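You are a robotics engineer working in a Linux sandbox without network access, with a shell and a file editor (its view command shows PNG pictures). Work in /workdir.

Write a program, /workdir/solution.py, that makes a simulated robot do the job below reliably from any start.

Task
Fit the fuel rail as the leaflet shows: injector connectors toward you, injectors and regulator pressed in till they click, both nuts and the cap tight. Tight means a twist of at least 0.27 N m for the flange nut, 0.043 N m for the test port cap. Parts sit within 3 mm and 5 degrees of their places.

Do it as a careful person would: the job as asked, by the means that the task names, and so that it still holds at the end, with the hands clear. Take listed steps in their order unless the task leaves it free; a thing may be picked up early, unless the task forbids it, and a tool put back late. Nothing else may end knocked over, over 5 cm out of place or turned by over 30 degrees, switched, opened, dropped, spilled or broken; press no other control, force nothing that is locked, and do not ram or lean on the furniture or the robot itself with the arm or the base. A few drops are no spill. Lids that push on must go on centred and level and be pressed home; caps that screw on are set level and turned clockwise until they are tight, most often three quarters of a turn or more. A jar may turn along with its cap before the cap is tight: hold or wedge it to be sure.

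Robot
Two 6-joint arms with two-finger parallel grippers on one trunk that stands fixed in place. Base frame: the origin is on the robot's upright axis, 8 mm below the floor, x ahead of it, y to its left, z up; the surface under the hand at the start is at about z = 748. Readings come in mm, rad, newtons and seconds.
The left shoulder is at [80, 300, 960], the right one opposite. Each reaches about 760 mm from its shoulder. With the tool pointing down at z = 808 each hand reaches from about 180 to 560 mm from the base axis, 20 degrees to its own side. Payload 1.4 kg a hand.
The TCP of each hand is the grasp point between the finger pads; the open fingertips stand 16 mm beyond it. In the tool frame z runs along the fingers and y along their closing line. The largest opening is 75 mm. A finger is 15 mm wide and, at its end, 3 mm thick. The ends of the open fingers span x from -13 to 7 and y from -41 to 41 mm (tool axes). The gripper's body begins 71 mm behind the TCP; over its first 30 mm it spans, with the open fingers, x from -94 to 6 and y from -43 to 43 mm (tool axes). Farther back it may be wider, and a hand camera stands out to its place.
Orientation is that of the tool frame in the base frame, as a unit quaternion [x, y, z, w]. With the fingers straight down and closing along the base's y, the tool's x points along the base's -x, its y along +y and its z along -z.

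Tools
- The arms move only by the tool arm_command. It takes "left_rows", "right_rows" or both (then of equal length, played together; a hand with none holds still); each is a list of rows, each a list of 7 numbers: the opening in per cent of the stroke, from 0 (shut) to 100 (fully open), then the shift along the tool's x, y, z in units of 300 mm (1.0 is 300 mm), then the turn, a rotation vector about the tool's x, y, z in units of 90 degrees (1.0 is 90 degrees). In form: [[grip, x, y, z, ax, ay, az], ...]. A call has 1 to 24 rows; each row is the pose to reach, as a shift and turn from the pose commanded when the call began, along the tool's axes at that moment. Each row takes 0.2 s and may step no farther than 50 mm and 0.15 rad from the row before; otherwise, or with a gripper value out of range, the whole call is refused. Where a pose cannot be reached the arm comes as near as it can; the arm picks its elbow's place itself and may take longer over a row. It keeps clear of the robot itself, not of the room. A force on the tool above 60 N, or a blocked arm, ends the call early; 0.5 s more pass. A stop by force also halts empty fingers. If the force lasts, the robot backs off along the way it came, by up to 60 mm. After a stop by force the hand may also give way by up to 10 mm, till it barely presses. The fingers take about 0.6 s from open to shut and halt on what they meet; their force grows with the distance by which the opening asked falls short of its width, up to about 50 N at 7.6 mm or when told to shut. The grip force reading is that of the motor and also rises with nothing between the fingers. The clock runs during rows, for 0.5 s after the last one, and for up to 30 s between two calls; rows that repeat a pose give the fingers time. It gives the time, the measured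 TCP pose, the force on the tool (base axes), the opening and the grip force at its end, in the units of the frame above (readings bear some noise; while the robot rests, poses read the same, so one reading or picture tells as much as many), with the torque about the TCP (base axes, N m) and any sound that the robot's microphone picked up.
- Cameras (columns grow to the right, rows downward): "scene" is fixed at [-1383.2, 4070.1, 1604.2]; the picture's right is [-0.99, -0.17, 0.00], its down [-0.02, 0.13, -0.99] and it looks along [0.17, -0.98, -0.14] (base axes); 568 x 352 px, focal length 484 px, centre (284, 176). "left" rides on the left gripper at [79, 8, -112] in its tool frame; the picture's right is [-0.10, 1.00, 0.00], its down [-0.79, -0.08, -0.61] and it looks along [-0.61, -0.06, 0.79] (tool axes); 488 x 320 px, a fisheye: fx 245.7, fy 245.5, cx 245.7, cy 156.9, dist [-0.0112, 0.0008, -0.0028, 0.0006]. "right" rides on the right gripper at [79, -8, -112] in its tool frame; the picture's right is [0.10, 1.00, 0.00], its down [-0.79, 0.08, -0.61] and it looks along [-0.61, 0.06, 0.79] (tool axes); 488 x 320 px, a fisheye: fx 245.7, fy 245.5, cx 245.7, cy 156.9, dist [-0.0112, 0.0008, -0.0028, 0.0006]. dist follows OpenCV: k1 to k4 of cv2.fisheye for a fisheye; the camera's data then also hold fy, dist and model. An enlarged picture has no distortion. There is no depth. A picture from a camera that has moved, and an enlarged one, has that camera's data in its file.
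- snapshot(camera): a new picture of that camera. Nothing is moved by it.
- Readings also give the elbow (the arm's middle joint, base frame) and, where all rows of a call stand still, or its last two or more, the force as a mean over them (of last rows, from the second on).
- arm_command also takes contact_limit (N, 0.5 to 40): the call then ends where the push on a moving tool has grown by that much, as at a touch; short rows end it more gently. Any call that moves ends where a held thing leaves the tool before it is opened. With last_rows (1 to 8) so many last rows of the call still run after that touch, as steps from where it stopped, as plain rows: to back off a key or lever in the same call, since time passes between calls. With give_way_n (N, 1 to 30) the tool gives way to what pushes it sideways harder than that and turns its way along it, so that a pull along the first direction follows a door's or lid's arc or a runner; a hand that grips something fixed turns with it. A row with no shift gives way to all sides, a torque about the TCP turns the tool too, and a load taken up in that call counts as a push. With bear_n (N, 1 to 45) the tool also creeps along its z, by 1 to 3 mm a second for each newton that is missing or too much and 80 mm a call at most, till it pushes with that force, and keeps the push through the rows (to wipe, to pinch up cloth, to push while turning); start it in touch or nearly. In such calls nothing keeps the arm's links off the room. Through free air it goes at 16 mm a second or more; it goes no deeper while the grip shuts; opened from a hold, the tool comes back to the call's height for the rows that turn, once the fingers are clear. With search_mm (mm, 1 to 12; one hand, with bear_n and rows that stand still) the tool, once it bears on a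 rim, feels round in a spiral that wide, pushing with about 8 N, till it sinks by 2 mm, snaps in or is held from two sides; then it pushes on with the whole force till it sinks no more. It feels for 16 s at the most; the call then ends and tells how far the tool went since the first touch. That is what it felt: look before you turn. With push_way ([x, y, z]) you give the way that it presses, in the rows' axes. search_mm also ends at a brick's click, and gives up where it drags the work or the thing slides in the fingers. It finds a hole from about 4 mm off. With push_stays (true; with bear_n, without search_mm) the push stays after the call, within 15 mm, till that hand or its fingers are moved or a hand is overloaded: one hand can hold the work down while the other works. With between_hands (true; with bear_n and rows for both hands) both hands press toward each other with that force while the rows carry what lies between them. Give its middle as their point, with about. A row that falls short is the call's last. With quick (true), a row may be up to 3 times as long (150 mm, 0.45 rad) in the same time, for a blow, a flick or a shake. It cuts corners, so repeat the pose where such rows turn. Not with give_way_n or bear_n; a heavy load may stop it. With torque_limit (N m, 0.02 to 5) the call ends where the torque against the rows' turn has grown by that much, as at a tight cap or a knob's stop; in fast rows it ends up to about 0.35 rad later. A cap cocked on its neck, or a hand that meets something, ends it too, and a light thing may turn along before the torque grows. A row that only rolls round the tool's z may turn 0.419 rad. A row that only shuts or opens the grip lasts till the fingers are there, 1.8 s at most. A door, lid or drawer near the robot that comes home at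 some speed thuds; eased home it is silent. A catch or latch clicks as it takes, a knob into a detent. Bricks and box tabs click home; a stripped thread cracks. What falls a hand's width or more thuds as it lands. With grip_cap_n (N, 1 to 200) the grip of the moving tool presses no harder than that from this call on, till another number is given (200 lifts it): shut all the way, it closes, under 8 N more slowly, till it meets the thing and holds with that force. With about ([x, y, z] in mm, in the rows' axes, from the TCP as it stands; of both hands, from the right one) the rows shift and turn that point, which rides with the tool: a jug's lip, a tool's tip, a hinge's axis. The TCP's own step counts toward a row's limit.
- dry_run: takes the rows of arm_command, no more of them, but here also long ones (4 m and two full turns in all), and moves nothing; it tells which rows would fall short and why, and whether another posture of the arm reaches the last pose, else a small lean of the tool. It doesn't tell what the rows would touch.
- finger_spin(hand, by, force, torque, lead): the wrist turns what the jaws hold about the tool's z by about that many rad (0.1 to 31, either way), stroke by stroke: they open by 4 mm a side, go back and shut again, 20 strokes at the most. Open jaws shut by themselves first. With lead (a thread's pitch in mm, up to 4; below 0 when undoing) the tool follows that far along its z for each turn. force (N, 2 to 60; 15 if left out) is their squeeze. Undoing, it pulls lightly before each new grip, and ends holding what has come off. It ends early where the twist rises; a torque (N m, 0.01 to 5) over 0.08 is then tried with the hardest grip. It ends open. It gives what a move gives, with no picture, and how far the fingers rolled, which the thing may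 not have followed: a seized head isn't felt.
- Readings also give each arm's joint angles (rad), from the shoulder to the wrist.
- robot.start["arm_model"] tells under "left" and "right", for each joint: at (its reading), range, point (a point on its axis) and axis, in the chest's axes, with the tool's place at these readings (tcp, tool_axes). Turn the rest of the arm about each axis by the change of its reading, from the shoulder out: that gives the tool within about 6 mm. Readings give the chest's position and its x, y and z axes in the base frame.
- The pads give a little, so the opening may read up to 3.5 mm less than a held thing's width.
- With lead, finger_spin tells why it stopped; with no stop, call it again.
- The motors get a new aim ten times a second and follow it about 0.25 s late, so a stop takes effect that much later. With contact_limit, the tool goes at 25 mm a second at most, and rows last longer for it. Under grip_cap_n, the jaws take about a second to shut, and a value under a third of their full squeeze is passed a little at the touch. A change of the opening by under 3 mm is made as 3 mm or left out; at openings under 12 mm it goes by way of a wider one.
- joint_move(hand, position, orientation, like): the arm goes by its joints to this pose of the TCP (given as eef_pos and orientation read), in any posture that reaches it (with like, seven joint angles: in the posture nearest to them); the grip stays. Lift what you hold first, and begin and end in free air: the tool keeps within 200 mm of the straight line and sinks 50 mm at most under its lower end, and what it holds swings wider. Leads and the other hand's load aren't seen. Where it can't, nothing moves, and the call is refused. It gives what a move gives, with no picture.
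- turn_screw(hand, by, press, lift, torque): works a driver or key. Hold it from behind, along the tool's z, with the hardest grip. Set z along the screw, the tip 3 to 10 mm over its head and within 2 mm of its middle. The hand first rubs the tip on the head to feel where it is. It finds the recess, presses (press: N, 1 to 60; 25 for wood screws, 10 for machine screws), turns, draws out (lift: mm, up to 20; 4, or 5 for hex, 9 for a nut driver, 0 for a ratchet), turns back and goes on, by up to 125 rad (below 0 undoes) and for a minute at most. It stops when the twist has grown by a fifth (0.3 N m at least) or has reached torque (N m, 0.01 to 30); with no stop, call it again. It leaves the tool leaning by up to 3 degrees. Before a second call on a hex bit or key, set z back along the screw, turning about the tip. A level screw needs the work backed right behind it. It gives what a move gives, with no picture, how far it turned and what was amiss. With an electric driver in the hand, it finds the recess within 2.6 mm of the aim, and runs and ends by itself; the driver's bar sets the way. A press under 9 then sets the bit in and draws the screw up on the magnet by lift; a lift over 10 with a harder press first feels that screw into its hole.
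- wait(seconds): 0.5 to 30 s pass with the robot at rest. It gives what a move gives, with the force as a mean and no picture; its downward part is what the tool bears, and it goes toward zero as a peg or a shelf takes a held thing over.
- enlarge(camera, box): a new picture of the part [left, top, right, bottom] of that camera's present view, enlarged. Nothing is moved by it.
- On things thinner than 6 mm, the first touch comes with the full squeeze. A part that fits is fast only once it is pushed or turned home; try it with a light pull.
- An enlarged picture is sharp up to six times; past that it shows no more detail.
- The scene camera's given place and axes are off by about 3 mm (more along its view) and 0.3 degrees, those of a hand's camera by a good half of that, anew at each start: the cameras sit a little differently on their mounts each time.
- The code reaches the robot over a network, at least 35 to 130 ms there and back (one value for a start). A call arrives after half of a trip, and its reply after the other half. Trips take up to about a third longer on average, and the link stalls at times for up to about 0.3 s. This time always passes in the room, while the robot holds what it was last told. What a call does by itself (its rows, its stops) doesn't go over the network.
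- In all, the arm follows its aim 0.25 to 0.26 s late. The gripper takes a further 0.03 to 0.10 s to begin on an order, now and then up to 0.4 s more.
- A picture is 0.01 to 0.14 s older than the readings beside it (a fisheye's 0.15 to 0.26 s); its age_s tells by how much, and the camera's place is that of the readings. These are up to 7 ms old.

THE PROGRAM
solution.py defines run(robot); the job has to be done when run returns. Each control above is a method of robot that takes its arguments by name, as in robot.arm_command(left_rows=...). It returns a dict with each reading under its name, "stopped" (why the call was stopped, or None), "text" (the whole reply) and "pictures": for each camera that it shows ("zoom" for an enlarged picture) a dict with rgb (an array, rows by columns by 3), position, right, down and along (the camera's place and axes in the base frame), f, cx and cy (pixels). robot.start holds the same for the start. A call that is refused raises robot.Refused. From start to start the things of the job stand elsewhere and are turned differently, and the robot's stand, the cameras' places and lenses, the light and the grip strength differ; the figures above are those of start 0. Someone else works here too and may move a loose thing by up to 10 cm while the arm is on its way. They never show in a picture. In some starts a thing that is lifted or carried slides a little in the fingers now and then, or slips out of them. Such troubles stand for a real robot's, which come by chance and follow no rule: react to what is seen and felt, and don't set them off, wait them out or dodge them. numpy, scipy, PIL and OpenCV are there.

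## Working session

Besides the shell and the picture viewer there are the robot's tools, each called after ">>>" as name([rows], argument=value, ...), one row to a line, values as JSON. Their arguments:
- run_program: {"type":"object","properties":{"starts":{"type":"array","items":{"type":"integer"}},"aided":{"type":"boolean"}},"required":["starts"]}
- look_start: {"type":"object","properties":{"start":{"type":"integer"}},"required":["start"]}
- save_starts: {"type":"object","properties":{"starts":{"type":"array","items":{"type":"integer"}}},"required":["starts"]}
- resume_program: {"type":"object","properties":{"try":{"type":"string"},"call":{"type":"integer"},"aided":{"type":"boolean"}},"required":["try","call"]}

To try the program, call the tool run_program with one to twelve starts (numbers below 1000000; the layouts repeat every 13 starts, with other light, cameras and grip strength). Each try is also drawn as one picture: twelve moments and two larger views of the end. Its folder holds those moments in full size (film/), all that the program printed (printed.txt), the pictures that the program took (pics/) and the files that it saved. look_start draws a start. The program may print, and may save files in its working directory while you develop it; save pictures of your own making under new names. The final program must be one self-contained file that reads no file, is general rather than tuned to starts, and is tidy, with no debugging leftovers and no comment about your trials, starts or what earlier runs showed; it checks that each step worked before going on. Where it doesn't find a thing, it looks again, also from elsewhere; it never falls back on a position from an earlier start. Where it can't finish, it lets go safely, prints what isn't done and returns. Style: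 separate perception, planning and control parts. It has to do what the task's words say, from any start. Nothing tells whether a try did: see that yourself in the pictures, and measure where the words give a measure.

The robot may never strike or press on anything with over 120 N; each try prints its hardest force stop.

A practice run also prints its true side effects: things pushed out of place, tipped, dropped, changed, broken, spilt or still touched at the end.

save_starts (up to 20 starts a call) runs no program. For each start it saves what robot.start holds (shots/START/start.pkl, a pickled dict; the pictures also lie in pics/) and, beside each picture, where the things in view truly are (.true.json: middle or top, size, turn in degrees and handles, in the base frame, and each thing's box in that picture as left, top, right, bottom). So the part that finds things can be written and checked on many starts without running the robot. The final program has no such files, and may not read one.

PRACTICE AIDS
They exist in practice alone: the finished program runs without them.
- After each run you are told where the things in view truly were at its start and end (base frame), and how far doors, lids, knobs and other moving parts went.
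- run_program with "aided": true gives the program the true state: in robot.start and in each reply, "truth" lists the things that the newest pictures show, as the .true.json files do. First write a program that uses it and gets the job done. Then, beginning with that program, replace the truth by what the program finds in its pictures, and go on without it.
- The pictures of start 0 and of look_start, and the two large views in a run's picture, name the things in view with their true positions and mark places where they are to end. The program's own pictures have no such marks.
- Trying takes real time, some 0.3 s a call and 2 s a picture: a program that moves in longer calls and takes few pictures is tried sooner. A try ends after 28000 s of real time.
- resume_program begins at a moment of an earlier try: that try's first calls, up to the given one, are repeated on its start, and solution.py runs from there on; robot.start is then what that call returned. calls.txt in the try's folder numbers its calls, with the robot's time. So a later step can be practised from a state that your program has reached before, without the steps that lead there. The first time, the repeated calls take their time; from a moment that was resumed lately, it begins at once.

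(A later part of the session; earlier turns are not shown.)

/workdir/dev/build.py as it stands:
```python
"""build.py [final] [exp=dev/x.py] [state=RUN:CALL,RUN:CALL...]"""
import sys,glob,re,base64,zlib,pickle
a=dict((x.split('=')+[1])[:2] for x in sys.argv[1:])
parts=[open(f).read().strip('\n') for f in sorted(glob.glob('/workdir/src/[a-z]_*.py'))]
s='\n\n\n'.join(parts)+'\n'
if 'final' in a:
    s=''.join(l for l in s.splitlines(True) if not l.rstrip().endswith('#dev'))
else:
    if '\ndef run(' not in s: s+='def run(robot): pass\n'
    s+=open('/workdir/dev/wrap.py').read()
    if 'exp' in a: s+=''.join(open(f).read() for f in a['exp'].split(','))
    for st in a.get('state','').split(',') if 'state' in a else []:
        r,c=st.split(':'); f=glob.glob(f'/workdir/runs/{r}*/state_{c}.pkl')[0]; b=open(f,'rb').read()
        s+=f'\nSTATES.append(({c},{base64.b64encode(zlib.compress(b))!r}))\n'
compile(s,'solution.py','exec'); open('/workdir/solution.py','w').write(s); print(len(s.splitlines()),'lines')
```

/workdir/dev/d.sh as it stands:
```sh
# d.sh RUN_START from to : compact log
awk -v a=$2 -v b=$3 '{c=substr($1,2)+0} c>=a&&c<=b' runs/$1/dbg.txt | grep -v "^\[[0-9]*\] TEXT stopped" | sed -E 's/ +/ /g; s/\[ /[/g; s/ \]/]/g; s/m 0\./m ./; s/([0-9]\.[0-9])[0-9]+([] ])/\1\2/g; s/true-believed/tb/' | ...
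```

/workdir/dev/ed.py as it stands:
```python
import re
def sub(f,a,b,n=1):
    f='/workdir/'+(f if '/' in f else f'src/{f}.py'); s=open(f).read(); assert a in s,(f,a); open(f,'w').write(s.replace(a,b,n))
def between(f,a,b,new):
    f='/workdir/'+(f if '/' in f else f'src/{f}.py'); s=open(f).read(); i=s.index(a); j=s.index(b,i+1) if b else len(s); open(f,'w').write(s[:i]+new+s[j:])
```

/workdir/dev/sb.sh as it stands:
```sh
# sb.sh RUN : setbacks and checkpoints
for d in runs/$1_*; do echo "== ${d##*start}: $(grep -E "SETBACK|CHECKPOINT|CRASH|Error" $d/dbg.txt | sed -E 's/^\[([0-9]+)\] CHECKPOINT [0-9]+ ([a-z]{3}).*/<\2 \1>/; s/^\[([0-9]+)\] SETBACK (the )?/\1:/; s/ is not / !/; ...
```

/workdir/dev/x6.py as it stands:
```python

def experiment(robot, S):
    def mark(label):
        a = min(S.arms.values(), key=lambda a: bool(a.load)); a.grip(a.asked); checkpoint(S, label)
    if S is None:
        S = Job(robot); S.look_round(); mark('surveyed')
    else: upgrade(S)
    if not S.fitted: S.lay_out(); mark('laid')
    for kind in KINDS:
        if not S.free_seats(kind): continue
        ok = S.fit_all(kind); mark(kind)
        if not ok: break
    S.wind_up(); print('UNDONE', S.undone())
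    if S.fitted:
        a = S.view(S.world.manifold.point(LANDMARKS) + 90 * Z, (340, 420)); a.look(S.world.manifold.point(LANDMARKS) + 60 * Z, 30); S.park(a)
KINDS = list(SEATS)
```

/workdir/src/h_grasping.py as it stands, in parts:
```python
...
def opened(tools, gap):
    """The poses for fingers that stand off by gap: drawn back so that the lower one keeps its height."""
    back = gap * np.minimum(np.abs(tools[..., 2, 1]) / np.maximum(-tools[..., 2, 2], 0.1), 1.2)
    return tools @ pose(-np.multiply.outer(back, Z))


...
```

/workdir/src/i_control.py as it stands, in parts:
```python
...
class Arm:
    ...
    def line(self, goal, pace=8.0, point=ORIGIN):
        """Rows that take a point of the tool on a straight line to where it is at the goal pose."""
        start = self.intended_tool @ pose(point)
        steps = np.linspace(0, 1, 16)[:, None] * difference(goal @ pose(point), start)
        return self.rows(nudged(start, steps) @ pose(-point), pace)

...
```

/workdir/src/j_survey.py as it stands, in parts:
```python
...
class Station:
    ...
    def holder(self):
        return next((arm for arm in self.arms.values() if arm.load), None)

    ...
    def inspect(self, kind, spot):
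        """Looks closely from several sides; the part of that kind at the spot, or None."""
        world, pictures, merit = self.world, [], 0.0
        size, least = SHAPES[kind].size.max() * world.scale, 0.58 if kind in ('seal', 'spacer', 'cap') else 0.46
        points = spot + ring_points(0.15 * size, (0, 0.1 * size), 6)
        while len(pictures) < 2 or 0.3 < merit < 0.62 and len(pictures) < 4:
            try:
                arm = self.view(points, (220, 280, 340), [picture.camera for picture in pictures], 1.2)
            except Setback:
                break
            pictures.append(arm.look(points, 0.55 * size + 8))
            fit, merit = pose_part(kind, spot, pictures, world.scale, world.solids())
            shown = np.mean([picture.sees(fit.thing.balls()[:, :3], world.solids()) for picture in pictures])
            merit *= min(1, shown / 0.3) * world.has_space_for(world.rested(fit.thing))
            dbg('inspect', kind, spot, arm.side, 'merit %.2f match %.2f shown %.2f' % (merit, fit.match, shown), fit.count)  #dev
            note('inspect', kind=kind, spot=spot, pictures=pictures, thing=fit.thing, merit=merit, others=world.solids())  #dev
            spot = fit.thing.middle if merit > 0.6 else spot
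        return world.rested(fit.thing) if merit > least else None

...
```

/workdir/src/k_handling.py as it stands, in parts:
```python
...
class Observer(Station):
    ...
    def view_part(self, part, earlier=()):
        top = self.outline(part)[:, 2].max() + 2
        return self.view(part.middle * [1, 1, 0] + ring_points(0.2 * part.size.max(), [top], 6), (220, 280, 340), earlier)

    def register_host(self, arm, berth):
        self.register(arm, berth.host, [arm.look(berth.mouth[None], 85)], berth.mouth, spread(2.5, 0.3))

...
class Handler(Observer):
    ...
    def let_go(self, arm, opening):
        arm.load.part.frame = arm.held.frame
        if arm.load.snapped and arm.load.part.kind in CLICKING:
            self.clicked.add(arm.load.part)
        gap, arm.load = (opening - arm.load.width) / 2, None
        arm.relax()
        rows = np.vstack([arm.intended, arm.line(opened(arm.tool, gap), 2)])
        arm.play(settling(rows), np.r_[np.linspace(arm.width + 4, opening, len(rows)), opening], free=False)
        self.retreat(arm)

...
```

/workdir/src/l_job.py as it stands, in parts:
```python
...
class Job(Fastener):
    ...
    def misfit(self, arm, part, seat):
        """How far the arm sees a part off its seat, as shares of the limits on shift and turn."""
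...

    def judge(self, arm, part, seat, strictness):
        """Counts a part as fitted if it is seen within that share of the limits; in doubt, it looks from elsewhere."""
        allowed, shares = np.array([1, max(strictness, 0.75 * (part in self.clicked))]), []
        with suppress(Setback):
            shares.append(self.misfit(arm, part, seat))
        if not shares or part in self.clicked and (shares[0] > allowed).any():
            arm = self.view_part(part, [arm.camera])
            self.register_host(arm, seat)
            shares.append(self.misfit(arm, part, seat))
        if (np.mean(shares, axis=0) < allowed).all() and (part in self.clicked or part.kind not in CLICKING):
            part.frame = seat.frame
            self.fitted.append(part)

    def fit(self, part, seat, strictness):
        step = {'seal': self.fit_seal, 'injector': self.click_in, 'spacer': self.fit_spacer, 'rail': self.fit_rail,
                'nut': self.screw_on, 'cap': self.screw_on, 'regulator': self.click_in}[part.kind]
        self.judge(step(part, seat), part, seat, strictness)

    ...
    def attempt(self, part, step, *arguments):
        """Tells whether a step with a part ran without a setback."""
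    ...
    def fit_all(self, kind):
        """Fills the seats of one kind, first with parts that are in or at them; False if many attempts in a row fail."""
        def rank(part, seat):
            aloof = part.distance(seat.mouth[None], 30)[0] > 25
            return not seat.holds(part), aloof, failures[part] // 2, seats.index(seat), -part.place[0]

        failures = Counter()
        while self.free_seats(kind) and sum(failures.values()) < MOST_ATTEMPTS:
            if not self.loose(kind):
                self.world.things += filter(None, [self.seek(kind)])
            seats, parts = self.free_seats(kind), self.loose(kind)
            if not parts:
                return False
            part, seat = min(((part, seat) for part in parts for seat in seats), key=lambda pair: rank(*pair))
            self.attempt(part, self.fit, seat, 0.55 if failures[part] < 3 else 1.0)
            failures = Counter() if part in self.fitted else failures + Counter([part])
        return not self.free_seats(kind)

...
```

```bash
cd /workdir && cat > /tmp/e.py <<'EOF'
exec(open('/workdir/dev/ed.py').read())
sub('j_survey',"0.58 if kind in ('seal', 'spacer', 'cap') else 0.46","0.67 if kind in ('seal', 'spacer', 'cap') else 0.46")
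sub('j_survey',"0.3 < merit < 0.62 and len(pictures) < 4","0.3 < merit < max(0.62, least + 0.05) and len(pictures) < 4")
EOF
python3 /tmp/e.py; for a in "119 150 176" "121 1296 1312" "122 755 772" "122 1360 1385"; do set -- $a; echo "--- $1"; bash dev/d.sh 061_start$1 $2 $3 | grep -vE "see |wider" | cut -c1-130 | head -14; done
```

```text
--- 119
[151] at 6 [1.5 -1.0 5.5] [-0.1 -0.1 0.1] [-5.4 1.8 0.7]
[153] sight [0.8 -0.4 4.9] None
[154] at -3.5 [0.7 -0.9 -2.7] [-0.0 0.2 0.0] [6.1 -1.9 -1.1]
[155] at -7.0 [0.5 0.0 -8.1] [0.0 -0.1 -0.2] [4.5 -1.2 -1.3]
[158] lowered [-0.1 0.9 -0.2] [-1.1 0.3 4.5]
[161] FETCH injector [147.0 -48.6 14.9]
[161] snatch right 1.9 w13 8.0
[161] plan injector 2.1 Rw13@-1,8(20/17>49/48)
[166] room 4.0 0.0 [-3.9 -0.6 3.1]
[169] at grip [0.1 -0.8 -0.2] [-10.3 -2.7 1.7]
[170] gripped 10.1 11.2 [-0.2 -0.2 0.3] [2.1 0.6 1.9]
[170] SETBACK the right arm cannot reach there 
[170] FETCH injector [144.7 -46.1 15.1]
[170] plan injector 2.1 Rw13@0,9(19/17>49/48)
--- 121
[1296] at -7.0 [-0.1 0.5 -7.0] [0.1 -0.0 0.1] [-1.4 0.4 1.2]
[1299] lowered [1.0 0.4 2.2] [-2.6 -1.2 2.7]
[1300] press 14 [-0.0 0.2 0.3 -0.0 -1.3 0.1] [-2.5 -0.6 9.5] 38.5
[1301] press 20 [-0.5 0.1 -0.4 0.0 -1.8 -0.1] [-0.2 -0.4 12.3] 38.5
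[1302] press 27 [-0.8 0.3 -1.7 0.3 -1.9 -0.0] [-2. -1.4 17.4] 38.5
[1303] press 35 [-2.2 0.1 -4.4 0.1 -1.7 -0.2] [3. 0.7 17.5] 38.5
[1304] press 41 [-1.0 -0.7 -4.6 0.0 -2.7 -0.7] [2.6 1.1 21.3] 38.2
[1305] press 47 [-1.4 -1.1 -7. -0.2 -2.8 -0.9] [3.4 1. 21.9] 38.2
[1306] TEXT None ['heard: snap']
[1306] press 47 [0.0 -2.1 -8.6 -0.8 -2.7 -1.2] [2.2 2.2 30.4] 37.7
[1307] SETBACK the right arm cannot reach there 
[1311] plan regulator 1.3 Rw34@1,36(29/0>29/0)
--- 122
[755] at -7.0 [0.6 0.0 -5.6] [-0.0 -0.0 -0.0] [-0.4 1.1 3.3]
[757] lowered [0.6 -0.0 1.8] [-3.9 -0.3 3.3]
[758] press 14 [-1.9 -0.0 -0.6 -0.1 -2.0 -0.2] [-1.8 0.8 9.5] 11.0
[759] press 20 [-2.2 -0.1 -1.7 -0.3 -2.3 -0.4] [0.5 0.8 13.1] 11.0
[760] press 27 [-3.0 -0.4 -3.5 -0.1 -2.3 -0.8] [0.8 1.1 18.] 11.0
[761] press 35 [-3.5 -0.4 -4.5 -0.1 -1.9 -0.9] [5. 2.9 24.5] 11.2
[762] press 41 [-3.7 -0.2 -8.5 0.0 -0.2 -0.6] [1.9 1.5 40.6] 11.2
[763] press 47 [-2.5 -0.1 -6.0 0.0 0.2 -0.4] [5.8 2.1 48.6] 11.2
[764] press 47 [-0.2 -0.4 -3.1 0.3 0.5 -0.6] [5.1 1.5 50.2] 11.2
[765] press 47 [1.5 -0.8 -1.9 0.7 1.2 -0.8] [-2. 3.3 57.7] 11.2
[766] TEXT None ['heard: snap']
[766] SETBACK the right arm cannot reach there 
[770] plan injector 1.4 Rw22@0,36(28/0>29/0)
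--- 122
[1362] room -3.2 1.1 [0.3 -3.0 7.6]
[1362] snatch right 1.7 w34 20.0
[1362] plan regulator 2.0 Rw34@0,39(21/7>66/0)
[1365] room 2.2 0.2 [-0.3 -2.5 6.9]
[1370] at grip [2.0 2.5 -1.9] [-4.5 -0.1 10.3]
[1371] gripped 4.8 29.7 [-2.6 10.2 -3.9] [-0.3 -2.3 8.8]
[1371] SETBACK the regulator is not between the fingers 
[1376] snatch right 2.8 w34 12.0
[1376] snatch right 2.6 w40 5.0
[1376] plan regulator 1.7 Rw40@-1,24(26/13>49/0)
[1379] room 3.8 0.2 [-0.6 -2.4 7.6]
[1382] at grip [0.3 0.3 -0.4] [-9.2 -2.4 1.5]
[1383] gripped 33.2 34.4 [-1.1 -0.4 -1.8] [-1.9 -0.0 0.9]
```

```bash
cd /workdir && cat > /tmp/e.py <<'EOF'
exec(open('/workdir/dev/ed.py').read())
sub('k_handling','''        rows = np.vstack([arm.intended, arm.line(opened(arm.tool, gap), 2)])
''','''        rows = np.vstack([arm.intended] * 2)
        with suppress(Setback):
            rows = np.vstack([arm.intended, arm.line(opened(arm.tool, gap), 2)])
''')
between('l_job','    def judge','        if (np.mean(shares','''    def judge(self, part, seat, strictness, arm=None):
        """Counts a part as fitted if the arm sees it within that share of the limits; in doubt, it looks from elsewhere."""
        allowed, shares = np.array([1, max(strictness, 0.75 * (part in self.clicked))]), []
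        with suppress(Setback):
            shares += [self.misfit(arm, part, seat)] if arm else []
        if not shares or part in self.clicked and (shares[0] > allowed).any():
            arm = self.view_part(part, [arm.camera] if arm else [])
            self.register_host(arm, seat)
            shares.append(self.misfit(arm, part, seat))
''')
sub('l_job','self.judge(step(part, seat), part, seat, strictness)','self.judge(part, seat, strictness, step(part, seat))')
sub('l_job','''            self.attempt(part, self.fit, seat, 0.55 if failures[part] < 3 else 1.0)
''','''            strictness = 0.55 if failures[part] < 3 else 1.0
            if not self.attempt(part, self.fit, seat, strictness) and part in self.clicked and not self.holder():
                self.attempt(part, self.judge, seat, strictness)
''')
EOF
python3 /tmp/e.py; grep -n "judge" dev/*.py | head; python3 dev/build.py exp=dev/x6.py
```

```text
dev/x11.py:10:        S.let_go(arm, hop.put_opening); S.judge(arm, part, seat, 0.001)
dev/x11.py:13:            S.judge(arm, part, seat, .55)
3731 lines
```

>>> run_program(starts=[125,126,127,128,129,130,131,132,133])

```text
start 125: the program ran to its end; ended at 2888 s after 1272 calls; force stops 0; side effects: none; picture: runs/062_start125/film.png
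truly, at the start (base frame, mm): injector seal middle [392.0, 172.0, 771.0], turned -92.0 degrees; injector seal middle [449.0, 171.0, 771.0], turned -92.0 degrees; injector seal middle [506.0, 169.0, 771.0], turned -92.0 degrees; injector seal middle [563.0, 168.0, 771.0], turned -92.0 degrees; fuel rail middle [374.0, -123.0, 762.0], turned -100.0 degrees; rail spacer middle [349.0, -365.0, 771.0], turned -93.0 degrees; rail spacer middle [406.0, -368.0, 771.0], turned -93.0 degrees; green injector middle [606.0, 44.0, 753.0], turned 46.0 degrees; green injector middle [431.0, 259.0, 750.0], turned 160.0 degrees; green injector middle [635.0, -160.0, 753.0], turned -16.0 degrees; green injector middle [636.0, 229.0, 750.0], turned 111.0 degrees; flange nut middle [346.0, -426.0, 763.0], turned -93.0 degrees; flange nut middle [403.0, -428.0, 763.0], turned -93.0 degrees; pressure regulator middle [467.0, -374.0, 774.0], turned -93.0 degrees; test port cap middle [465.0, -431.0, 767.0], turned -93.0 degrees; rail parts block middle [433.0, -399.0, 754.0], turned -93.0 degrees
truly, at the end (base frame, mm): injector seal middle [502.0, -275.0, 808.0], turned -91.0 degrees; injector seal middle [504.0, -194.0, 808.0], turned 164.0 degrees; injector seal middle [506.0, -114.0, 808.0], turned -91.0 degrees; injector seal middle [508.0, -34.0, 808.0], turned -60.0 degrees; fuel rail middle [525.0, -145.0, 875.0], turned -92.0 degrees; rail spacer middle [543.0, -235.0, 854.0], turned -3.0 degrees; rail spacer middle [547.0, -74.0, 854.0], turned -122.0 degrees; green injector middle [496.0, -195.0, 831.0], turned -90.0 degrees; green injector middle [494.0, -275.0, 831.0], turned -94.0 degrees; green injector middle [501.0, -33.0, 831.0], turned -92.0 degrees; green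 injector middle [498.0, -113.0, 831.0], turned -94.0 degrees; flange nut middle [543.0, -236.0, 874.0], turned 9.0 degrees; flange nut middle [547.0, -75.0, 874.0], turned 45.0 degrees; pressure regulator middle [501.0, -297.0, 909.0], turned 143.0 degrees; test port cap middle [510.0, -12.0, 896.0], turned -20.0 degrees; rail parts block middle [433.0, -400.0, 754.0], turned -92.0 degrees
UNDONE []

start 126: the program ran to its end; ended at 2616 s after 1124 calls; force stops 0; side effects: none; picture: runs/062_start126/film.png
truly, at the start (base frame, mm): injector seal middle [334.0, 389.0, 765.0], turned -104.0 degrees; injector seal middle [389.0, 375.0, 765.0], turned -104.0 degrees; injector seal middle [444.0, 362.0, 765.0], turned -104.0 degrees; injector seal middle [498.0, 348.0, 765.0], turned -104.0 degrees; fuel rail middle [358.0, 47.0, 757.0], turned -83.0 degrees; rail spacer middle [445.0, -245.0, 766.0], turned -84.0 degrees; rail spacer middle [501.0, -240.0, 766.0], turned -84.0 degrees; green injector middle [288.0, 457.0, 744.0], turned -171.0 degrees; green injector middle [609.0, 211.0, 744.0], turned -25.0 degrees; green injector middle [482.0, 238.0, 745.0], turned 84.0 degrees; green injector middle [353.0, 498.0, 744.0], turned 125.0 degrees; flange nut middle [451.0, -305.0, 758.0], turned -84.0 degrees; flange nut middle [507.0, -300.0, 758.0], turned -84.0 degrees; pressure regulator middle [567.0, -156.0, 752.0], turned -33.0 degrees; test port cap middle [568.0, -293.0, 761.0], turned -84.0 degrees; injector block middle [408.0, 336.0, 748.0], turned -104.0 degrees
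truly, at the end (base frame, mm): injector seal middle [463.0, 152.0, 802.0], turned -87.0 degrees; injector seal middle [470.0, 72.0, 802.0], turned 126.0 degrees; injector seal middle [486.0, -86.0, 802.0], turned -174.0 degrees; injector seal middle [478.0, -7.0, 802.0], turned -162.0 degrees; fuel rail middle [493.0, 46.0, 868.0], turned -85.0 degrees; rail spacer middle [506.0, 116.0, 848.0], turned -55.0 degrees; rail spacer middle [521.0, -43.0, 848.0], turned -55.0 degrees; green injector middle [455.0, 151.0, 825.0], turned -82.0 degrees; green injector middle [470.0, -8.0, 825.0], turned -84.0 degrees; green injector middle [478.0, -87.0, 825.0], turned -84.0 degrees; green injector middle [463.0, 72.0, 825.0], turned -82.0 degrees; flange nut middle [506.0, 116.0, 867.0], turned -103.0 degrees; flange nut middle [521.0, -43.0, 867.0], turned -93.0 degrees; pressure regulator middle [488.0, -107.0, 903.0], turned 97.0 degrees; test port cap middle [461.0, 174.0, 889.0], turned -102.0 degrees; nut driver middle [464.0, -421.0, 804.0], turned -109.0 degrees
UNDONE []

start 127: the program ran to its end; ended at 2490 s after 1135 calls; force stops 0; side effects: none; picture: runs/062_start127/film.png
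truly, at the start (base frame, mm): injector seal middle [372.0, 353.0, 765.0], turned -92.0 degrees; injector seal middle [436.0, 351.0, 765.0], turned -92.0 degrees; injector seal middle [500.0, 350.0, 765.0], turned -92.0 degrees; injector seal middle [564.0, 348.0, 765.0], turned -92.0 degrees; fuel rail middle [378.0, -20.0, 756.0], turned -88.0 degrees; rail spacer middle [372.0, -288.0, 766.0], turned -85.0 degrees; rail spacer middle [436.0, -282.0, 766.0], turned -85.0 degrees; green injector middle [429.0, 64.0, 748.0], turned -168.0 degrees; green injector middle [287.0, 253.0, 742.0], turned 156.0 degrees; green injector middle [467.0, 201.0, 752.0], turned -174.0 degrees; flange nut middle [379.0, -356.0, 757.0], turned -85.0 degrees; flange nut middle [442.0, -350.0, 757.0], turned -85.0 degrees; pressure regulator middle [444.0, -74.0, 759.0], turned 90.0 degrees; test port cap middle [512.0, -344.0, 761.0], turned -85.0 degrees; injector block middle [467.0, 313.0, 745.0], turned -92.0 degrees; rail parts block middle [471.0, -313.0, 746.0], turned -85.0 degrees
truly, at the end (base frame, mm): injector seal middle [505.0, -165.0, 807.0], turned 133.0 degrees; injector seal middle [499.0, 108.0, 807.0], turned -14.0 degrees; injector seal middle [503.0, -74.0, 807.0], turned -119.0 degrees; injector seal middle [502.0, 17.0, 807.0], turned -148.0 degrees; fuel rail middle [524.0, -17.0, 882.0], turned -89.0 degrees; rail spacer middle [544.0, 63.0, 859.0], turned -89.0 degrees; green injector middle [490.0, 108.0, 833.0], turned -92.0 degrees; green injector middle [492.0, 16.0, 833.0], turned -87.0 degrees; green injector middle [497.0, -165.0, 833.0], turned -89.0 degrees; green injector middle [494.0, -74.0, 833.0], turned -92.0 degrees; flange nut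 middle [549.0, -118.0, 881.0], turned 96.0 degrees; flange nut middle [545.0, 63.0, 881.0], turned 59.0 degrees; pressure regulator middle [506.0, -190.0, 921.0], turned -69.0 degrees; test port cap middle [498.0, 131.0, 906.0], turned -66.0 degrees; nut driver middle [526.0, -487.0, 809.0], turned -92.0 degrees; rail parts block middle [471.0, -314.0, 746.0], turned -85.0 degrees
UNDONE []

start 128: the program ran to its end; ended at 2795 s after 1206 calls; force stops 0; side effects: none; picture: runs/062_start128/film.png
truly, at the start (base frame, mm): injector seal middle [364.0, 364.0, 773.0], turned -89.0 degrees; injector seal middle [422.0, 365.0, 773.0], turned -89.0 degrees; injector seal middle [480.0, 366.0, 773.0], turned -89.0 degrees; injector seal middle [539.0, 368.0, 773.0], turned -89.0 degrees; fuel rail middle [409.0, 11.0, 764.0], turned -73.0 degrees; rail spacer middle [444.0, -248.0, 774.0], turned -92.0 degrees; rail spacer middle [502.0, -251.0, 774.0], turned -92.0 degrees; green injector middle [475.0, 253.0, 752.0], turned 58.0 degrees; green injector middle [636.0, 366.0, 752.0], turned -135.0 degrees; flange nut middle [441.0, -310.0, 765.0], turned -92.0 degrees; flange nut middle [499.0, -313.0, 765.0], turned -92.0 degrees; pressure regulator middle [596.0, -147.0, 768.0], turned 142.0 degrees; test port cap middle [562.0, -315.0, 769.0], turned -92.0 degrees; injector block middle [452.0, 332.0, 755.0], turned -89.0 degrees; rail parts block middle [530.0, -283.0, 756.0], turned -92.0 degrees
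truly, at the end (base frame, mm): injector seal middle [522.0, 137.0, 811.0], turned -41.0 degrees; injector seal middle [538.0, -110.0, 811.0], turned -143.0 degrees; injector seal middle [528.0, 54.0, 811.0], turned -134.0 degrees; injector seal middle [533.0, -28.0, 811.0], turned -146.0 degrees; fuel rail middle [550.0, 25.0, 879.0], turned -87.0 degrees; rail spacer middle [566.0, 99.0, 858.0], turned -17.0 degrees; rail spacer middle [577.0, -66.0, 858.0], turned -39.0 degrees; green injector middle [514.0, 136.0, 835.0], turned -84.0 degrees; green injector middle [525.0, -28.0, 835.0], turned -86.0 degrees; green injector middle [519.0, 54.0, 835.0], turned -85.0 degrees; green injector middle [530.0, -111.0, 835.0], turned -86.0 degrees; flange nut middle [565.0, 98.0, 878.0], turned 178.0 degrees; flange nut middle [576.0, -66.0, 878.0], turned -177.0 degrees; pressure regulator middle [539.0, -132.0, 915.0], turned -71.0 degrees; test port cap middle [521.0, 159.0, 901.0], turned 101.0 degrees; injector block middle [452.0, 332.0, 755.0], turned -89.0 degrees
UNDONE []

start 129: the program ran to its end; ended at 2586 s after 1192 calls; force stops 0; side effects: none; picture: runs/062_start129/film.png
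truly, at the start (base frame, mm): injector seal middle [374.0, 297.0, 768.0], turned -85.0 degrees; injector seal middle [436.0, 303.0, 768.0], turned -85.0 degrees; injector seal middle [499.0, 309.0, 768.0], turned -85.0 degrees; injector seal middle [561.0, 314.0, 768.0], turned -85.0 degrees; fuel rail middle [405.0, -17.0, 759.0], turned -85.0 degrees; rail spacer middle [424.0, -285.0, 769.0], turned -85.0 degrees; rail spacer middle [487.0, -279.0, 769.0], turned -85.0 degrees; green injector middle [319.0, 30.0, 745.0], turned 158.0 degrees; green injector middle [628.0, 379.0, 745.0], turned -111.0 degrees; green injector middle [506.0, 368.0, 745.0], turned -90.0 degrees; green injector middle [421.0, 403.0, 745.0], turned -23.0 degrees; flange nut middle [430.0, -352.0, 760.0], turned -85.0 degrees; flange nut middle [493.0, -346.0, 760.0], turned -85.0 degrees; pressure regulator middle [599.0, -193.0, 762.0], turned -109.0 degrees; test port cap middle [561.0, -340.0, 764.0], turned -85.0 degrees; nut driver middle [520.0, -462.0, 811.0], turned -105.0 degrees
truly, at the end (base frame, mm): injector seal middle [518.0, 117.0, 809.0], turned 141.0 degrees; injector seal middle [543.0, -149.0, 809.0], turned -144.0 degrees; injector seal middle [534.0, -61.0, 809.0], turned -60.0 degrees; injector seal middle [526.0, 28.0, 809.0], turned -144.0 degrees; fuel rail middle [551.0, -4.0, 883.0], turned -85.0 degrees; green injector middle [510.0, 115.0, 834.0], turned -83.0 degrees; green injector middle [518.0, 27.0, 834.0], turned -84.0 degrees; green injector middle [526.0, -62.0, 834.0], turned -85.0 degrees; green injector middle [534.0, -150.0, 834.0], turned -85.0 degrees; flange nut middle [566.0, 76.0, 882.0], turned -158.0 degrees; flange nut middle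 [582.0, -101.0, 882.0], turned -155.0 degrees; pressure regulator middle [544.0, -174.0, 921.0], turned 139.0 degrees; test port cap middle [517.0, 139.0, 906.0], turned 43.0 degrees; nut driver middle [520.0, -462.0, 811.0], turned -105.0 degrees; nut driver stand middle [520.0, -462.0, 752.0], turned -105.0 degrees; injector block middle [471.0, 269.0, 749.0], turned -85.0 degrees
UNDONE []

start 130: the program ran to its end; ended at 3931 s after 1590 calls; force stops 0; side effects: none; picture: runs/062_start130/film.png
truly, at the start (base frame, mm): injector seal middle [384.0, 270.0, 783.0], turned -88.0 degrees; injector seal middle [448.0, 273.0, 783.0], turned -88.0 degrees; injector seal middle [512.0, 275.0, 783.0], turned -88.0 degrees; injector seal middle [576.0, 277.0, 783.0], turned -88.0 degrees; fuel rail middle [411.0, -49.0, 773.0], turned -85.0 degrees; rail spacer middle [414.0, -302.0, 783.0], turned -87.0 degrees; rail spacer middle [478.0, -300.0, 783.0], turned -87.0 degrees; green injector middle [504.0, 384.0, 759.0], turned 46.0 degrees; green injector middle [664.0, 380.0, 759.0], turned 114.0 degrees; green injector middle [683.0, 213.0, 759.0], turned -62.0 degrees; flange nut middle [417.0, -371.0, 774.0], turned -87.0 degrees; flange nut middle [481.0, -368.0, 774.0], turned -87.0 degrees; pressure regulator middle [384.0, -466.0, 768.0], turned 94.0 degrees; test port cap middle [550.0, -365.0, 778.0], turned -87.0 degrees; injector block middle [482.0, 236.0, 763.0], turned -88.0 degrees; rail parts block middle [511.0, -332.0, 763.0], turned -87.0 degrees
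truly, at the end (base frame, mm): injector seal middle [530.0, -189.0, 824.0], turned -147.0 degrees; injector seal middle [521.0, 84.0, 824.0], turned 137.0 degrees; injector seal middle [527.0, -98.0, 824.0], turned -133.0 degrees; injector seal middle [524.0, -7.0, 824.0], turned -117.0 degrees; fuel rail middle [547.0, -40.0, 900.0], turned -88.0 degrees; rail spacer middle [573.0, -141.0, 876.0], turned -118.0 degrees; rail spacer middle [566.0, 40.0, 876.0], turned -120.0 degrees; green injector middle [521.0, -188.0, 850.0], turned -90.0 degrees; green injector middle [511.0, 83.0, 850.0], turned -86.0 degrees; green injector middle [518.0, -98.0, 850.0], turned -88.0 degrees; green injector middle [514.0, -7.0, 850.0], turned -88.0 degrees; flange nut middle [573.0, -141.0, 899.0], turned 95.0 degrees; flange nut middle [566.0, 40.0, 899.0], turned 101.0 degrees; pressure regulator middle [531.0, -213.0, 939.0], turned 155.0 degrees; test port cap middle [520.0, 107.0, 923.0], turned 103.0 degrees; nut driver middle [554.0, -497.0, 826.0], turned -67.0 degrees
UNDONE []

start 131: the program ran to its end; ended at 3129 s after 1267 calls; force stops 0; side effects: none; picture: runs/062_start131/film.png
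truly, at the start (base frame, mm): injector seal middle [285.0, 106.0, 771.0], turned -85.0 degrees; injector seal middle [347.0, 111.0, 771.0], turned -85.0 degrees; injector seal middle [408.0, 117.0, 771.0], turned -85.0 degrees; injector seal middle [469.0, 122.0, 771.0], turned -85.0 degrees; fuel rail middle [313.0, -208.0, 762.0], turned -79.0 degrees; rail spacer middle [261.0, -496.0, 772.0], turned -88.0 degrees; rail spacer middle [322.0, -494.0, 772.0], turned -88.0 degrees; green injector middle [448.0, -65.0, 757.0], turned 136.0 degrees; green injector middle [248.0, 158.0, 749.0], turned -59.0 degrees; green injector middle [554.0, -199.0, 754.0], turned 13.0 degrees; green injector middle [526.0, 129.0, 749.0], turned 172.0 degrees; flange nut middle [263.0, -562.0, 763.0], turned -88.0 degrees; flange nut middle [325.0, -560.0, 763.0], turned -88.0 degrees; pressure regulator middle [556.0, -421.0, 757.0], turned -28.0 degrees; test port cap middle [391.0, -557.0, 767.0], turned -88.0 degrees; injector block middle [380.0, 78.0, 752.0], turned -85.0 degrees
truly, at the end (base frame, mm): injector seal middle [415.0, -297.0, 812.0], turned -33.0 degrees; injector seal middle [411.0, -383.0, 811.0], turned -138.0 degrees; injector seal middle [418.0, -209.0, 811.0], turned -117.0 degrees; injector seal middle [422.0, -122.0, 811.0], turned -123.0 degrees; fuel rail middle [438.0, -243.0, 883.0], turned -92.0 degrees; rail spacer middle [457.0, -342.0, 861.0], turned -109.0 degrees; rail spacer middle [463.0, -168.0, 861.0], turned -16.0 degrees; green injector middle [403.0, -383.0, 836.0], turned -93.0 degrees; green injector middle [406.0, -296.0, 836.0], turned -91.0 degrees; green injector middle [410.0, -209.0, 836.0], turned -91.0 degrees; green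 injector middle [413.0, -122.0, 836.0], turned -91.0 degrees; flange nut middle [456.0, -342.0, 882.0], turned -143.0 degrees; flange nut middle [463.0, -167.0, 882.0], turned 95.0 degrees; pressure regulator middle [410.0, -407.0, 921.0], turned 133.0 degrees; test port cap middle [422.0, -99.0, 906.0], turned -94.0 degrees; rail parts block middle [354.0, -526.0, 753.0], turned -88.0 degrees
UNDONE []

start 132: the program ran to its end; ended at 2763 s after 1180 calls; force stops 0; side effects: none; picture: runs/062_start132/film.png
truly, at the start (base frame, mm): injector seal middle [534.0, 359.0, 763.0], turned -77.0 degrees; injector seal middle [589.0, 372.0, 763.0], turned -77.0 degrees; injector seal middle [643.0, 384.0, 763.0], turned -77.0 degrees; fuel rail middle [373.0, 100.0, 755.0], turned -91.0 degrees; rail spacer middle [360.0, -251.0, 764.0], turned -93.0 degrees; rail spacer middle [416.0, -254.0, 764.0], turned -93.0 degrees; green injector middle [467.0, 376.0, 743.0], turned 167.0 degrees; green injector middle [578.0, 92.0, 776.0], turned 178.0 degrees; flange nut middle [357.0, -311.0, 756.0], turned -93.0 degrees; flange nut middle [413.0, -314.0, 756.0], turned -93.0 degrees; pressure regulator middle [495.0, -159.0, 758.0], turned 164.0 degrees; test port cap middle [473.0, -317.0, 760.0], turned -93.0 degrees; rail parts block middle [442.0, -286.0, 747.0], turned -93.0 degrees; nut driver middle [417.0, -436.0, 802.0], turned -93.0 degrees
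truly, at the end (base frame, mm): injector seal middle [501.0, -111.0, 800.0], turned -124.0 degrees; injector seal middle [521.0, 126.0, 800.0], turned -68.0 degrees; injector seal middle [514.0, 47.0, 800.0], turned -93.0 degrees; injector seal middle [508.0, -32.0, 800.0], turned -95.0 degrees; fuel rail middle [532.0, 16.0, 866.0], turned -95.0 degrees; rail spacer middle [556.0, 84.0, 846.0], turned -52.0 degrees; green injector middle [493.0, -111.0, 823.0], turned -94.0 degrees; green injector middle [506.0, 48.0, 823.0], turned -98.0 degrees; green injector middle [500.0, -32.0, 823.0], turned -95.0 degrees; green injector middle [513.0, 127.0, 823.0], turned -97.0 degrees; flange nut middle [543.0, -75.0, 865.0], turned 158.0 degrees; flange nut middle [557.0, 83.0, 865.0], turned 132.0 degrees; pressure regulator middle [500.0, -132.0, 900.0], turned -127.0 degrees; test port cap middle [523.0, 147.0, 887.0], turned -78.0 degrees; nut driver middle [417.0, -436.0, 802.0], turned -93.0 degrees; nut driver stand middle [417.0, -436.0, 749.0], turned -93.0 degrees
UNDONE []

start 133: the program ran to its end; ended at 4436 s after 2201 calls; force stops 5, the hardest at 60 N; side effects: none; picture: runs/062_start133/film.png
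truly, at the start (base frame, mm): injector seal middle [431.0, 234.0, 763.0], turned -67.0 degrees; injector seal middle [486.0, 257.0, 763.0], turned -67.0 degrees; injector seal middle [541.0, 281.0, 763.0], turned -67.0 degrees; injector seal middle [596.0, 304.0, 763.0], turned -67.0 degrees; fuel rail middle [395.0, -80.0, 754.0], turned -95.0 degrees; rail spacer middle [345.0, -320.0, 764.0], turned -91.0 degrees; rail spacer middle [404.0, -322.0, 764.0], turned -91.0 degrees; green injector middle [570.0, 87.0, 750.0], turned -110.0 degrees; green injector middle [666.0, 280.0, 741.0], turned -153.0 degrees; green injector middle [283.0, 256.0, 741.0], turned 179.0 degrees; green injector middle [513.0, 333.0, 741.0], turned -10.0 degrees; flange nut middle [343.0, -384.0, 755.0], turned -91.0 degrees; flange nut middle [403.0, -385.0, 755.0], turned -91.0 degrees; pressure regulator middle [469.0, -327.0, 767.0], turned -91.0 degrees; test port cap middle [468.0, -387.0, 759.0], turned -91.0 degrees; rail parts block middle [433.0, -354.0, 745.0], turned -91.0 degrees
truly, at the end (base frame, mm): 
UNDONE ['1 nut', '1 cap', '1 regulator']
```

```bash
cd /workdir; bash dev/sb.sh 062; cat dev/d.sh; ls runs 2>/dev/null | tail -3; ls
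```

```text
== 125: <sur 132>;132:noway injector ;<lai 236>;<sea 384>;392:right arm cannot reach there ;<inj 712>;<spa 765>;<rai 797>;<nut 1145>;<cap 1238>;<reg 1268>;
== 126: <sur 133>;<lai 134>;<sea 299>;<inj 541>;<spa 587>;<rai 620>;<nut 982>;<cap 1089>;<reg 1119>;
== 127: <sur 136>;<lai 137>;<sea 311>;419:left arm finds no way ;<inj 532>;<spa 585>;<rai 618>;<nut 996>;<cap 1098>;<reg 1131>;
== 128: <sur 142>;<lai 159>;<sea 296>;<inj 545>;<spa 598>;<rai 631>;<nut 1055>;<cap 1157>;<reg 1202>;
== 129: <sur 131>;<lai 132>;173:seal !where it was ;<sea 311>;<inj 610>;<spa 658>;<rai 698>;<nut 1059>;<cap 1157>;<reg 1188>;
== 130: <sur 178>;181:injector !where it was ;187:injector !where it was ;194:injector !where it was ;<lai 512>;637:right stop stopped in row 6 (right han;<sea 667>;<inj 935>;<spa 982>;<rai 1014>;<nut 1454>;<cap 1554>;<reg 1586>;
== 131: <sur 127>;137:injector !where it was ;148:injector !where it was ;163:injector !where it was ;<lai 213>;279:right stop stopped in row 9 (right han;<sea 391>;397:injector !where it was ;408:injector !where it was ;492:injector !where it was ;<inj 703>;<spa 754>;<rai 786>;<nut 1103>;<cap 1215>;<reg 1260>;
== 132: <sur 121>;133:left arm cannot reach there ;154:injector !where it was ;205:right arm cannot reach there ;<lai 230>;272:seal is no longer between fingers ;<sea 380>;<inj 590>;<spa 644>;<rai 682>;<nut 1023>;<cap 1124>;<reg 1175>;
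== 133: <sur 130>;<lai 148>;225:seal is no longer between fingers ;240:seal !between fingers ;<sea 356>;<inj 637>;<spa 690>;<rai 723>;744:right stop stopped in row 8 (right han;747:right stop stopped in row 9 (right han;755:nut !inhand ;759:right stop stopped in row 7 (right han;762:right stop stopped in row 6 (right han;820:nut cannot be pushed ;822:nut cannot be pushed ;824:nut cannot be pushed ;826:nut cannot be pushed ;1069:noway nut ;1091:nut cannot be pushed ;1093:nut cannot be pushed ;1095:nut cannot be pushed ;1097:nut cannot be pushed ;1125:driver sticks on its way in ;1145:driver sticks on its way in ;1152:place of driver !to be seen ;1162:place of driver !to be seen ;1172:driver has turned in fingers ;1182:place of driver !to be seen ;1192:place of driver !to be seen ;1203:place of driver !to be seen ;1213:place of driver !to be seen ;1222:place of driver !to be seen ;1231:place of driver !to be seen ;1240:place of driver !to be seen ;1250:place of driver !to be seen ;1259:place of driver !to be seen ;1267:noway nut ;1282:place of driver !to be seen ;1284:driver !inhand ;1286:driver !inhand ;1288:driver !inhand ;1325:place of driver !to be seen ;1326:noway driver ;1327:noway driver ;1328:noway driver ;1329:noway driver ;1330:noway driver ;1331:noway driver ;1332:noway driver ;1333:noway driver ;1334:noway driver ;1335:noway driver ;1336:noway driver ;1337:noway driver ;1338:noway driver ;1346:noway nut ;1361:place of driver !to be seen ;1363:nut cannot be pushed ;1365:nut cannot be pushed ;1367:nut cannot be pushed ;1382:place of driver !to be seen ;1392:place of driver !to be seen ;1401:place of driver !to be seen ;1410:place of driver !to be seen ;1420:place of driver !to be seen ;1430:place of driver !to be seen ;1439:place of driver !to be seen ;1448:place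 of driver !to be seen ;1458:place of driver !to be seen ;1467:place of driver !to be seen ;1477:place of driver !to be seen ;1487:place of driver !to be seen ;1496:place of driver !to be seen ;1505:place of driver !to be seen ;1513:noway nut ;1530:place of driver !to be seen ;1532:nut cannot be pushed ;1534:nut cannot be pushed ;1536:nut cannot be pushed ;1545:place of driver !to be seen ;1555:place of driver !to be seen ;1564:place of driver !to be seen ;1574:place of driver !to be seen ;1588:place of driver !to be seen ;1602:place of driver !to be seen ;1611:place of driver !to be seen ;1620:place of driver !to be seen ;1629:place of driver !to be seen ;1638:place of driver !to be seen ;1647:place of driver !to be seen ;1656:place of driver !to be seen ;1665:place of driver !to be seen ;1674:place of driver !to be seen ;1682:noway nut ;1688:driver !where it was ;1701:place of driver !to be seen ;1703:nut cannot be pushed ;1705:nut cannot be pushed ;1713:place of driver !to be seen ;1723:place of driver !to be seen ;1732:place of driver !to be seen ;1741:place of driver !to be seen ;1750:place of driver !to be seen ;1759:place of driver !to be seen ;1768:place of driver !to be seen ;1777:place of driver !to be seen ;1786:place of driver !to be seen ;1796:place of driver !to be seen ;1805:place of driver !to be seen ;1814:place of driver !to be seen ;1823:place of driver !to be seen ;1833:place of driver !to be seen ;1841:noway nut ;1848:noway driver ;1850:noway driver ;1852:noway driver ;1854:noway driver ;1856:noway driver ;1858:noway driver ;1860:noway driver ;1862:noway driver ;1864:noway driver ;1866:noway driver ;1868:noway driver ;1870:noway driver ;1872:noway driver ;1874:noway driver ;1876:noway driver ;1878:noway driver ;1880:noway driver ;1882:noway driver ;1884:noway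 nut ;1887:noway driver ;1889:noway driver ;1891:noway driver ;1893:noway driver ;1895:noway driver ;1897:noway driver ;1899:noway driver ;1901:noway driver ;1903:noway driver ;1905:noway driver ;1907:noway driver ;1909:noway driver ;1911:noway driver ;1913:noway driver ;1915:noway driver ;1917:noway driver ;1919:noway driver ;1921:noway driver ;1923:noway nut ;1926:noway driver ;1928:noway driver ;1930:noway driver ;1932:noway driver ;1934:noway driver ;1936:noway driver ;1938:noway driver ;1940:noway driver ;1942:noway driver ;1944:noway driver ;1946:noway driver ;1948:noway driver ;1950:noway driver ;1952:noway driver ;1954:noway driver ;1956:noway driver ;1958:noway driver ;1960:noway driver ;1962:noway nut ;1965:noway driver ;1967:noway driver ;1969:noway driver ;1971:noway driver ;1973:noway driver ;1975:noway driver ;1977:noway driver ;1979:noway driver ;1981:noway driver ;1983:noway driver ;1985:noway driver ;1987:noway driver ;1989:noway driver ;1991:noway driver ;1993:noway driver ;1995:noway driver ;1997:noway driver ;1999:noway driver ;2001:noway nut ;2004:noway driver ;2006:noway driver ;2008:noway driver ;2010:noway driver ;2012:noway driver ;2014:noway driver ;2016:noway driver ;2018:noway driver ;2020:noway driver ;2022:noway driver ;2024:noway driver ;2026:noway driver ;2028:noway driver ;2030:noway driver ;2032:noway driver ;2034:noway driver ;2036:noway driver ;2038:noway driver ;2040:noway nut ;2043:noway driver ;2045:noway driver ;2047:noway driver ;2049:noway driver ;2051:noway driver ;2053:noway driver ;2055:noway driver ;2057:noway driver ;2059:noway driver ;2061:noway driver ;2063:noway driver ;2065:noway driver ;2067:noway driver ;2069:noway driver ;2071:noway driver ;2073:noway driver ;2075:noway driver ;2077:noway driver ;2079:noway nut ;2082:noway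 driver ;2084:noway driver ;2086:noway driver ;2088:noway driver ;2090:noway driver ;2092:noway driver ;2094:noway driver ;2096:noway driver ;2098:noway driver ;2100:noway driver ;2102:noway driver ;2104:noway driver ;2106:noway driver ;2108:noway driver ;2110:noway driver ;2112:noway driver ;2114:noway driver ;2116:noway driver ;2118:noway nut ;2121:noway driver ;2123:noway driver ;2125:noway driver ;2127:noway driver ;2129:noway driver ;2131:noway driver ;2133:noway driver ;2135:noway driver ;2137:noway driver ;2139:noway driver ;2141:noway driver ;2143:noway driver ;2145:noway driver ;2147:noway driver ;2149:noway driver ;2151:noway driver ;2153:noway driver ;2155:noway driver ;2157:noway nut ;2160:noway driver ;2162:noway driver ;2164:noway driver ;2166:noway driver ;2168:noway driver ;2170:noway driver ;2172:noway driver ;2174:noway driver ;2176:noway driver ;2178:noway driver ;2180:noway driver ;2182:noway driver ;2184:noway driver ;2186:noway driver ;2188:noway driver ;2190:noway driver ;2192:noway driver ;2194:noway driver ;<nut 2197>;
# d.sh RUN_START from to : compact log
awk -v a=$2 -v b=$3 '{c=substr($1,2)+0} c>=a&&c<=b' runs/$1/dbg.txt | grep -v "^\[[0-9]*\] TEXT stopped" | sed -E 's/ +/ /g; s/\[ /[/g; s/ \]/]/g; s/m 0\./m ./; s/([0-9]\.[0-9])[0-9]+([] ])/\1\2/g; s/true-believed/tb/' | cut -c1-${W:-150}
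062_start131
062_start132
062_start133
dev
pics
runs
shots
solution.py
src
start0
```

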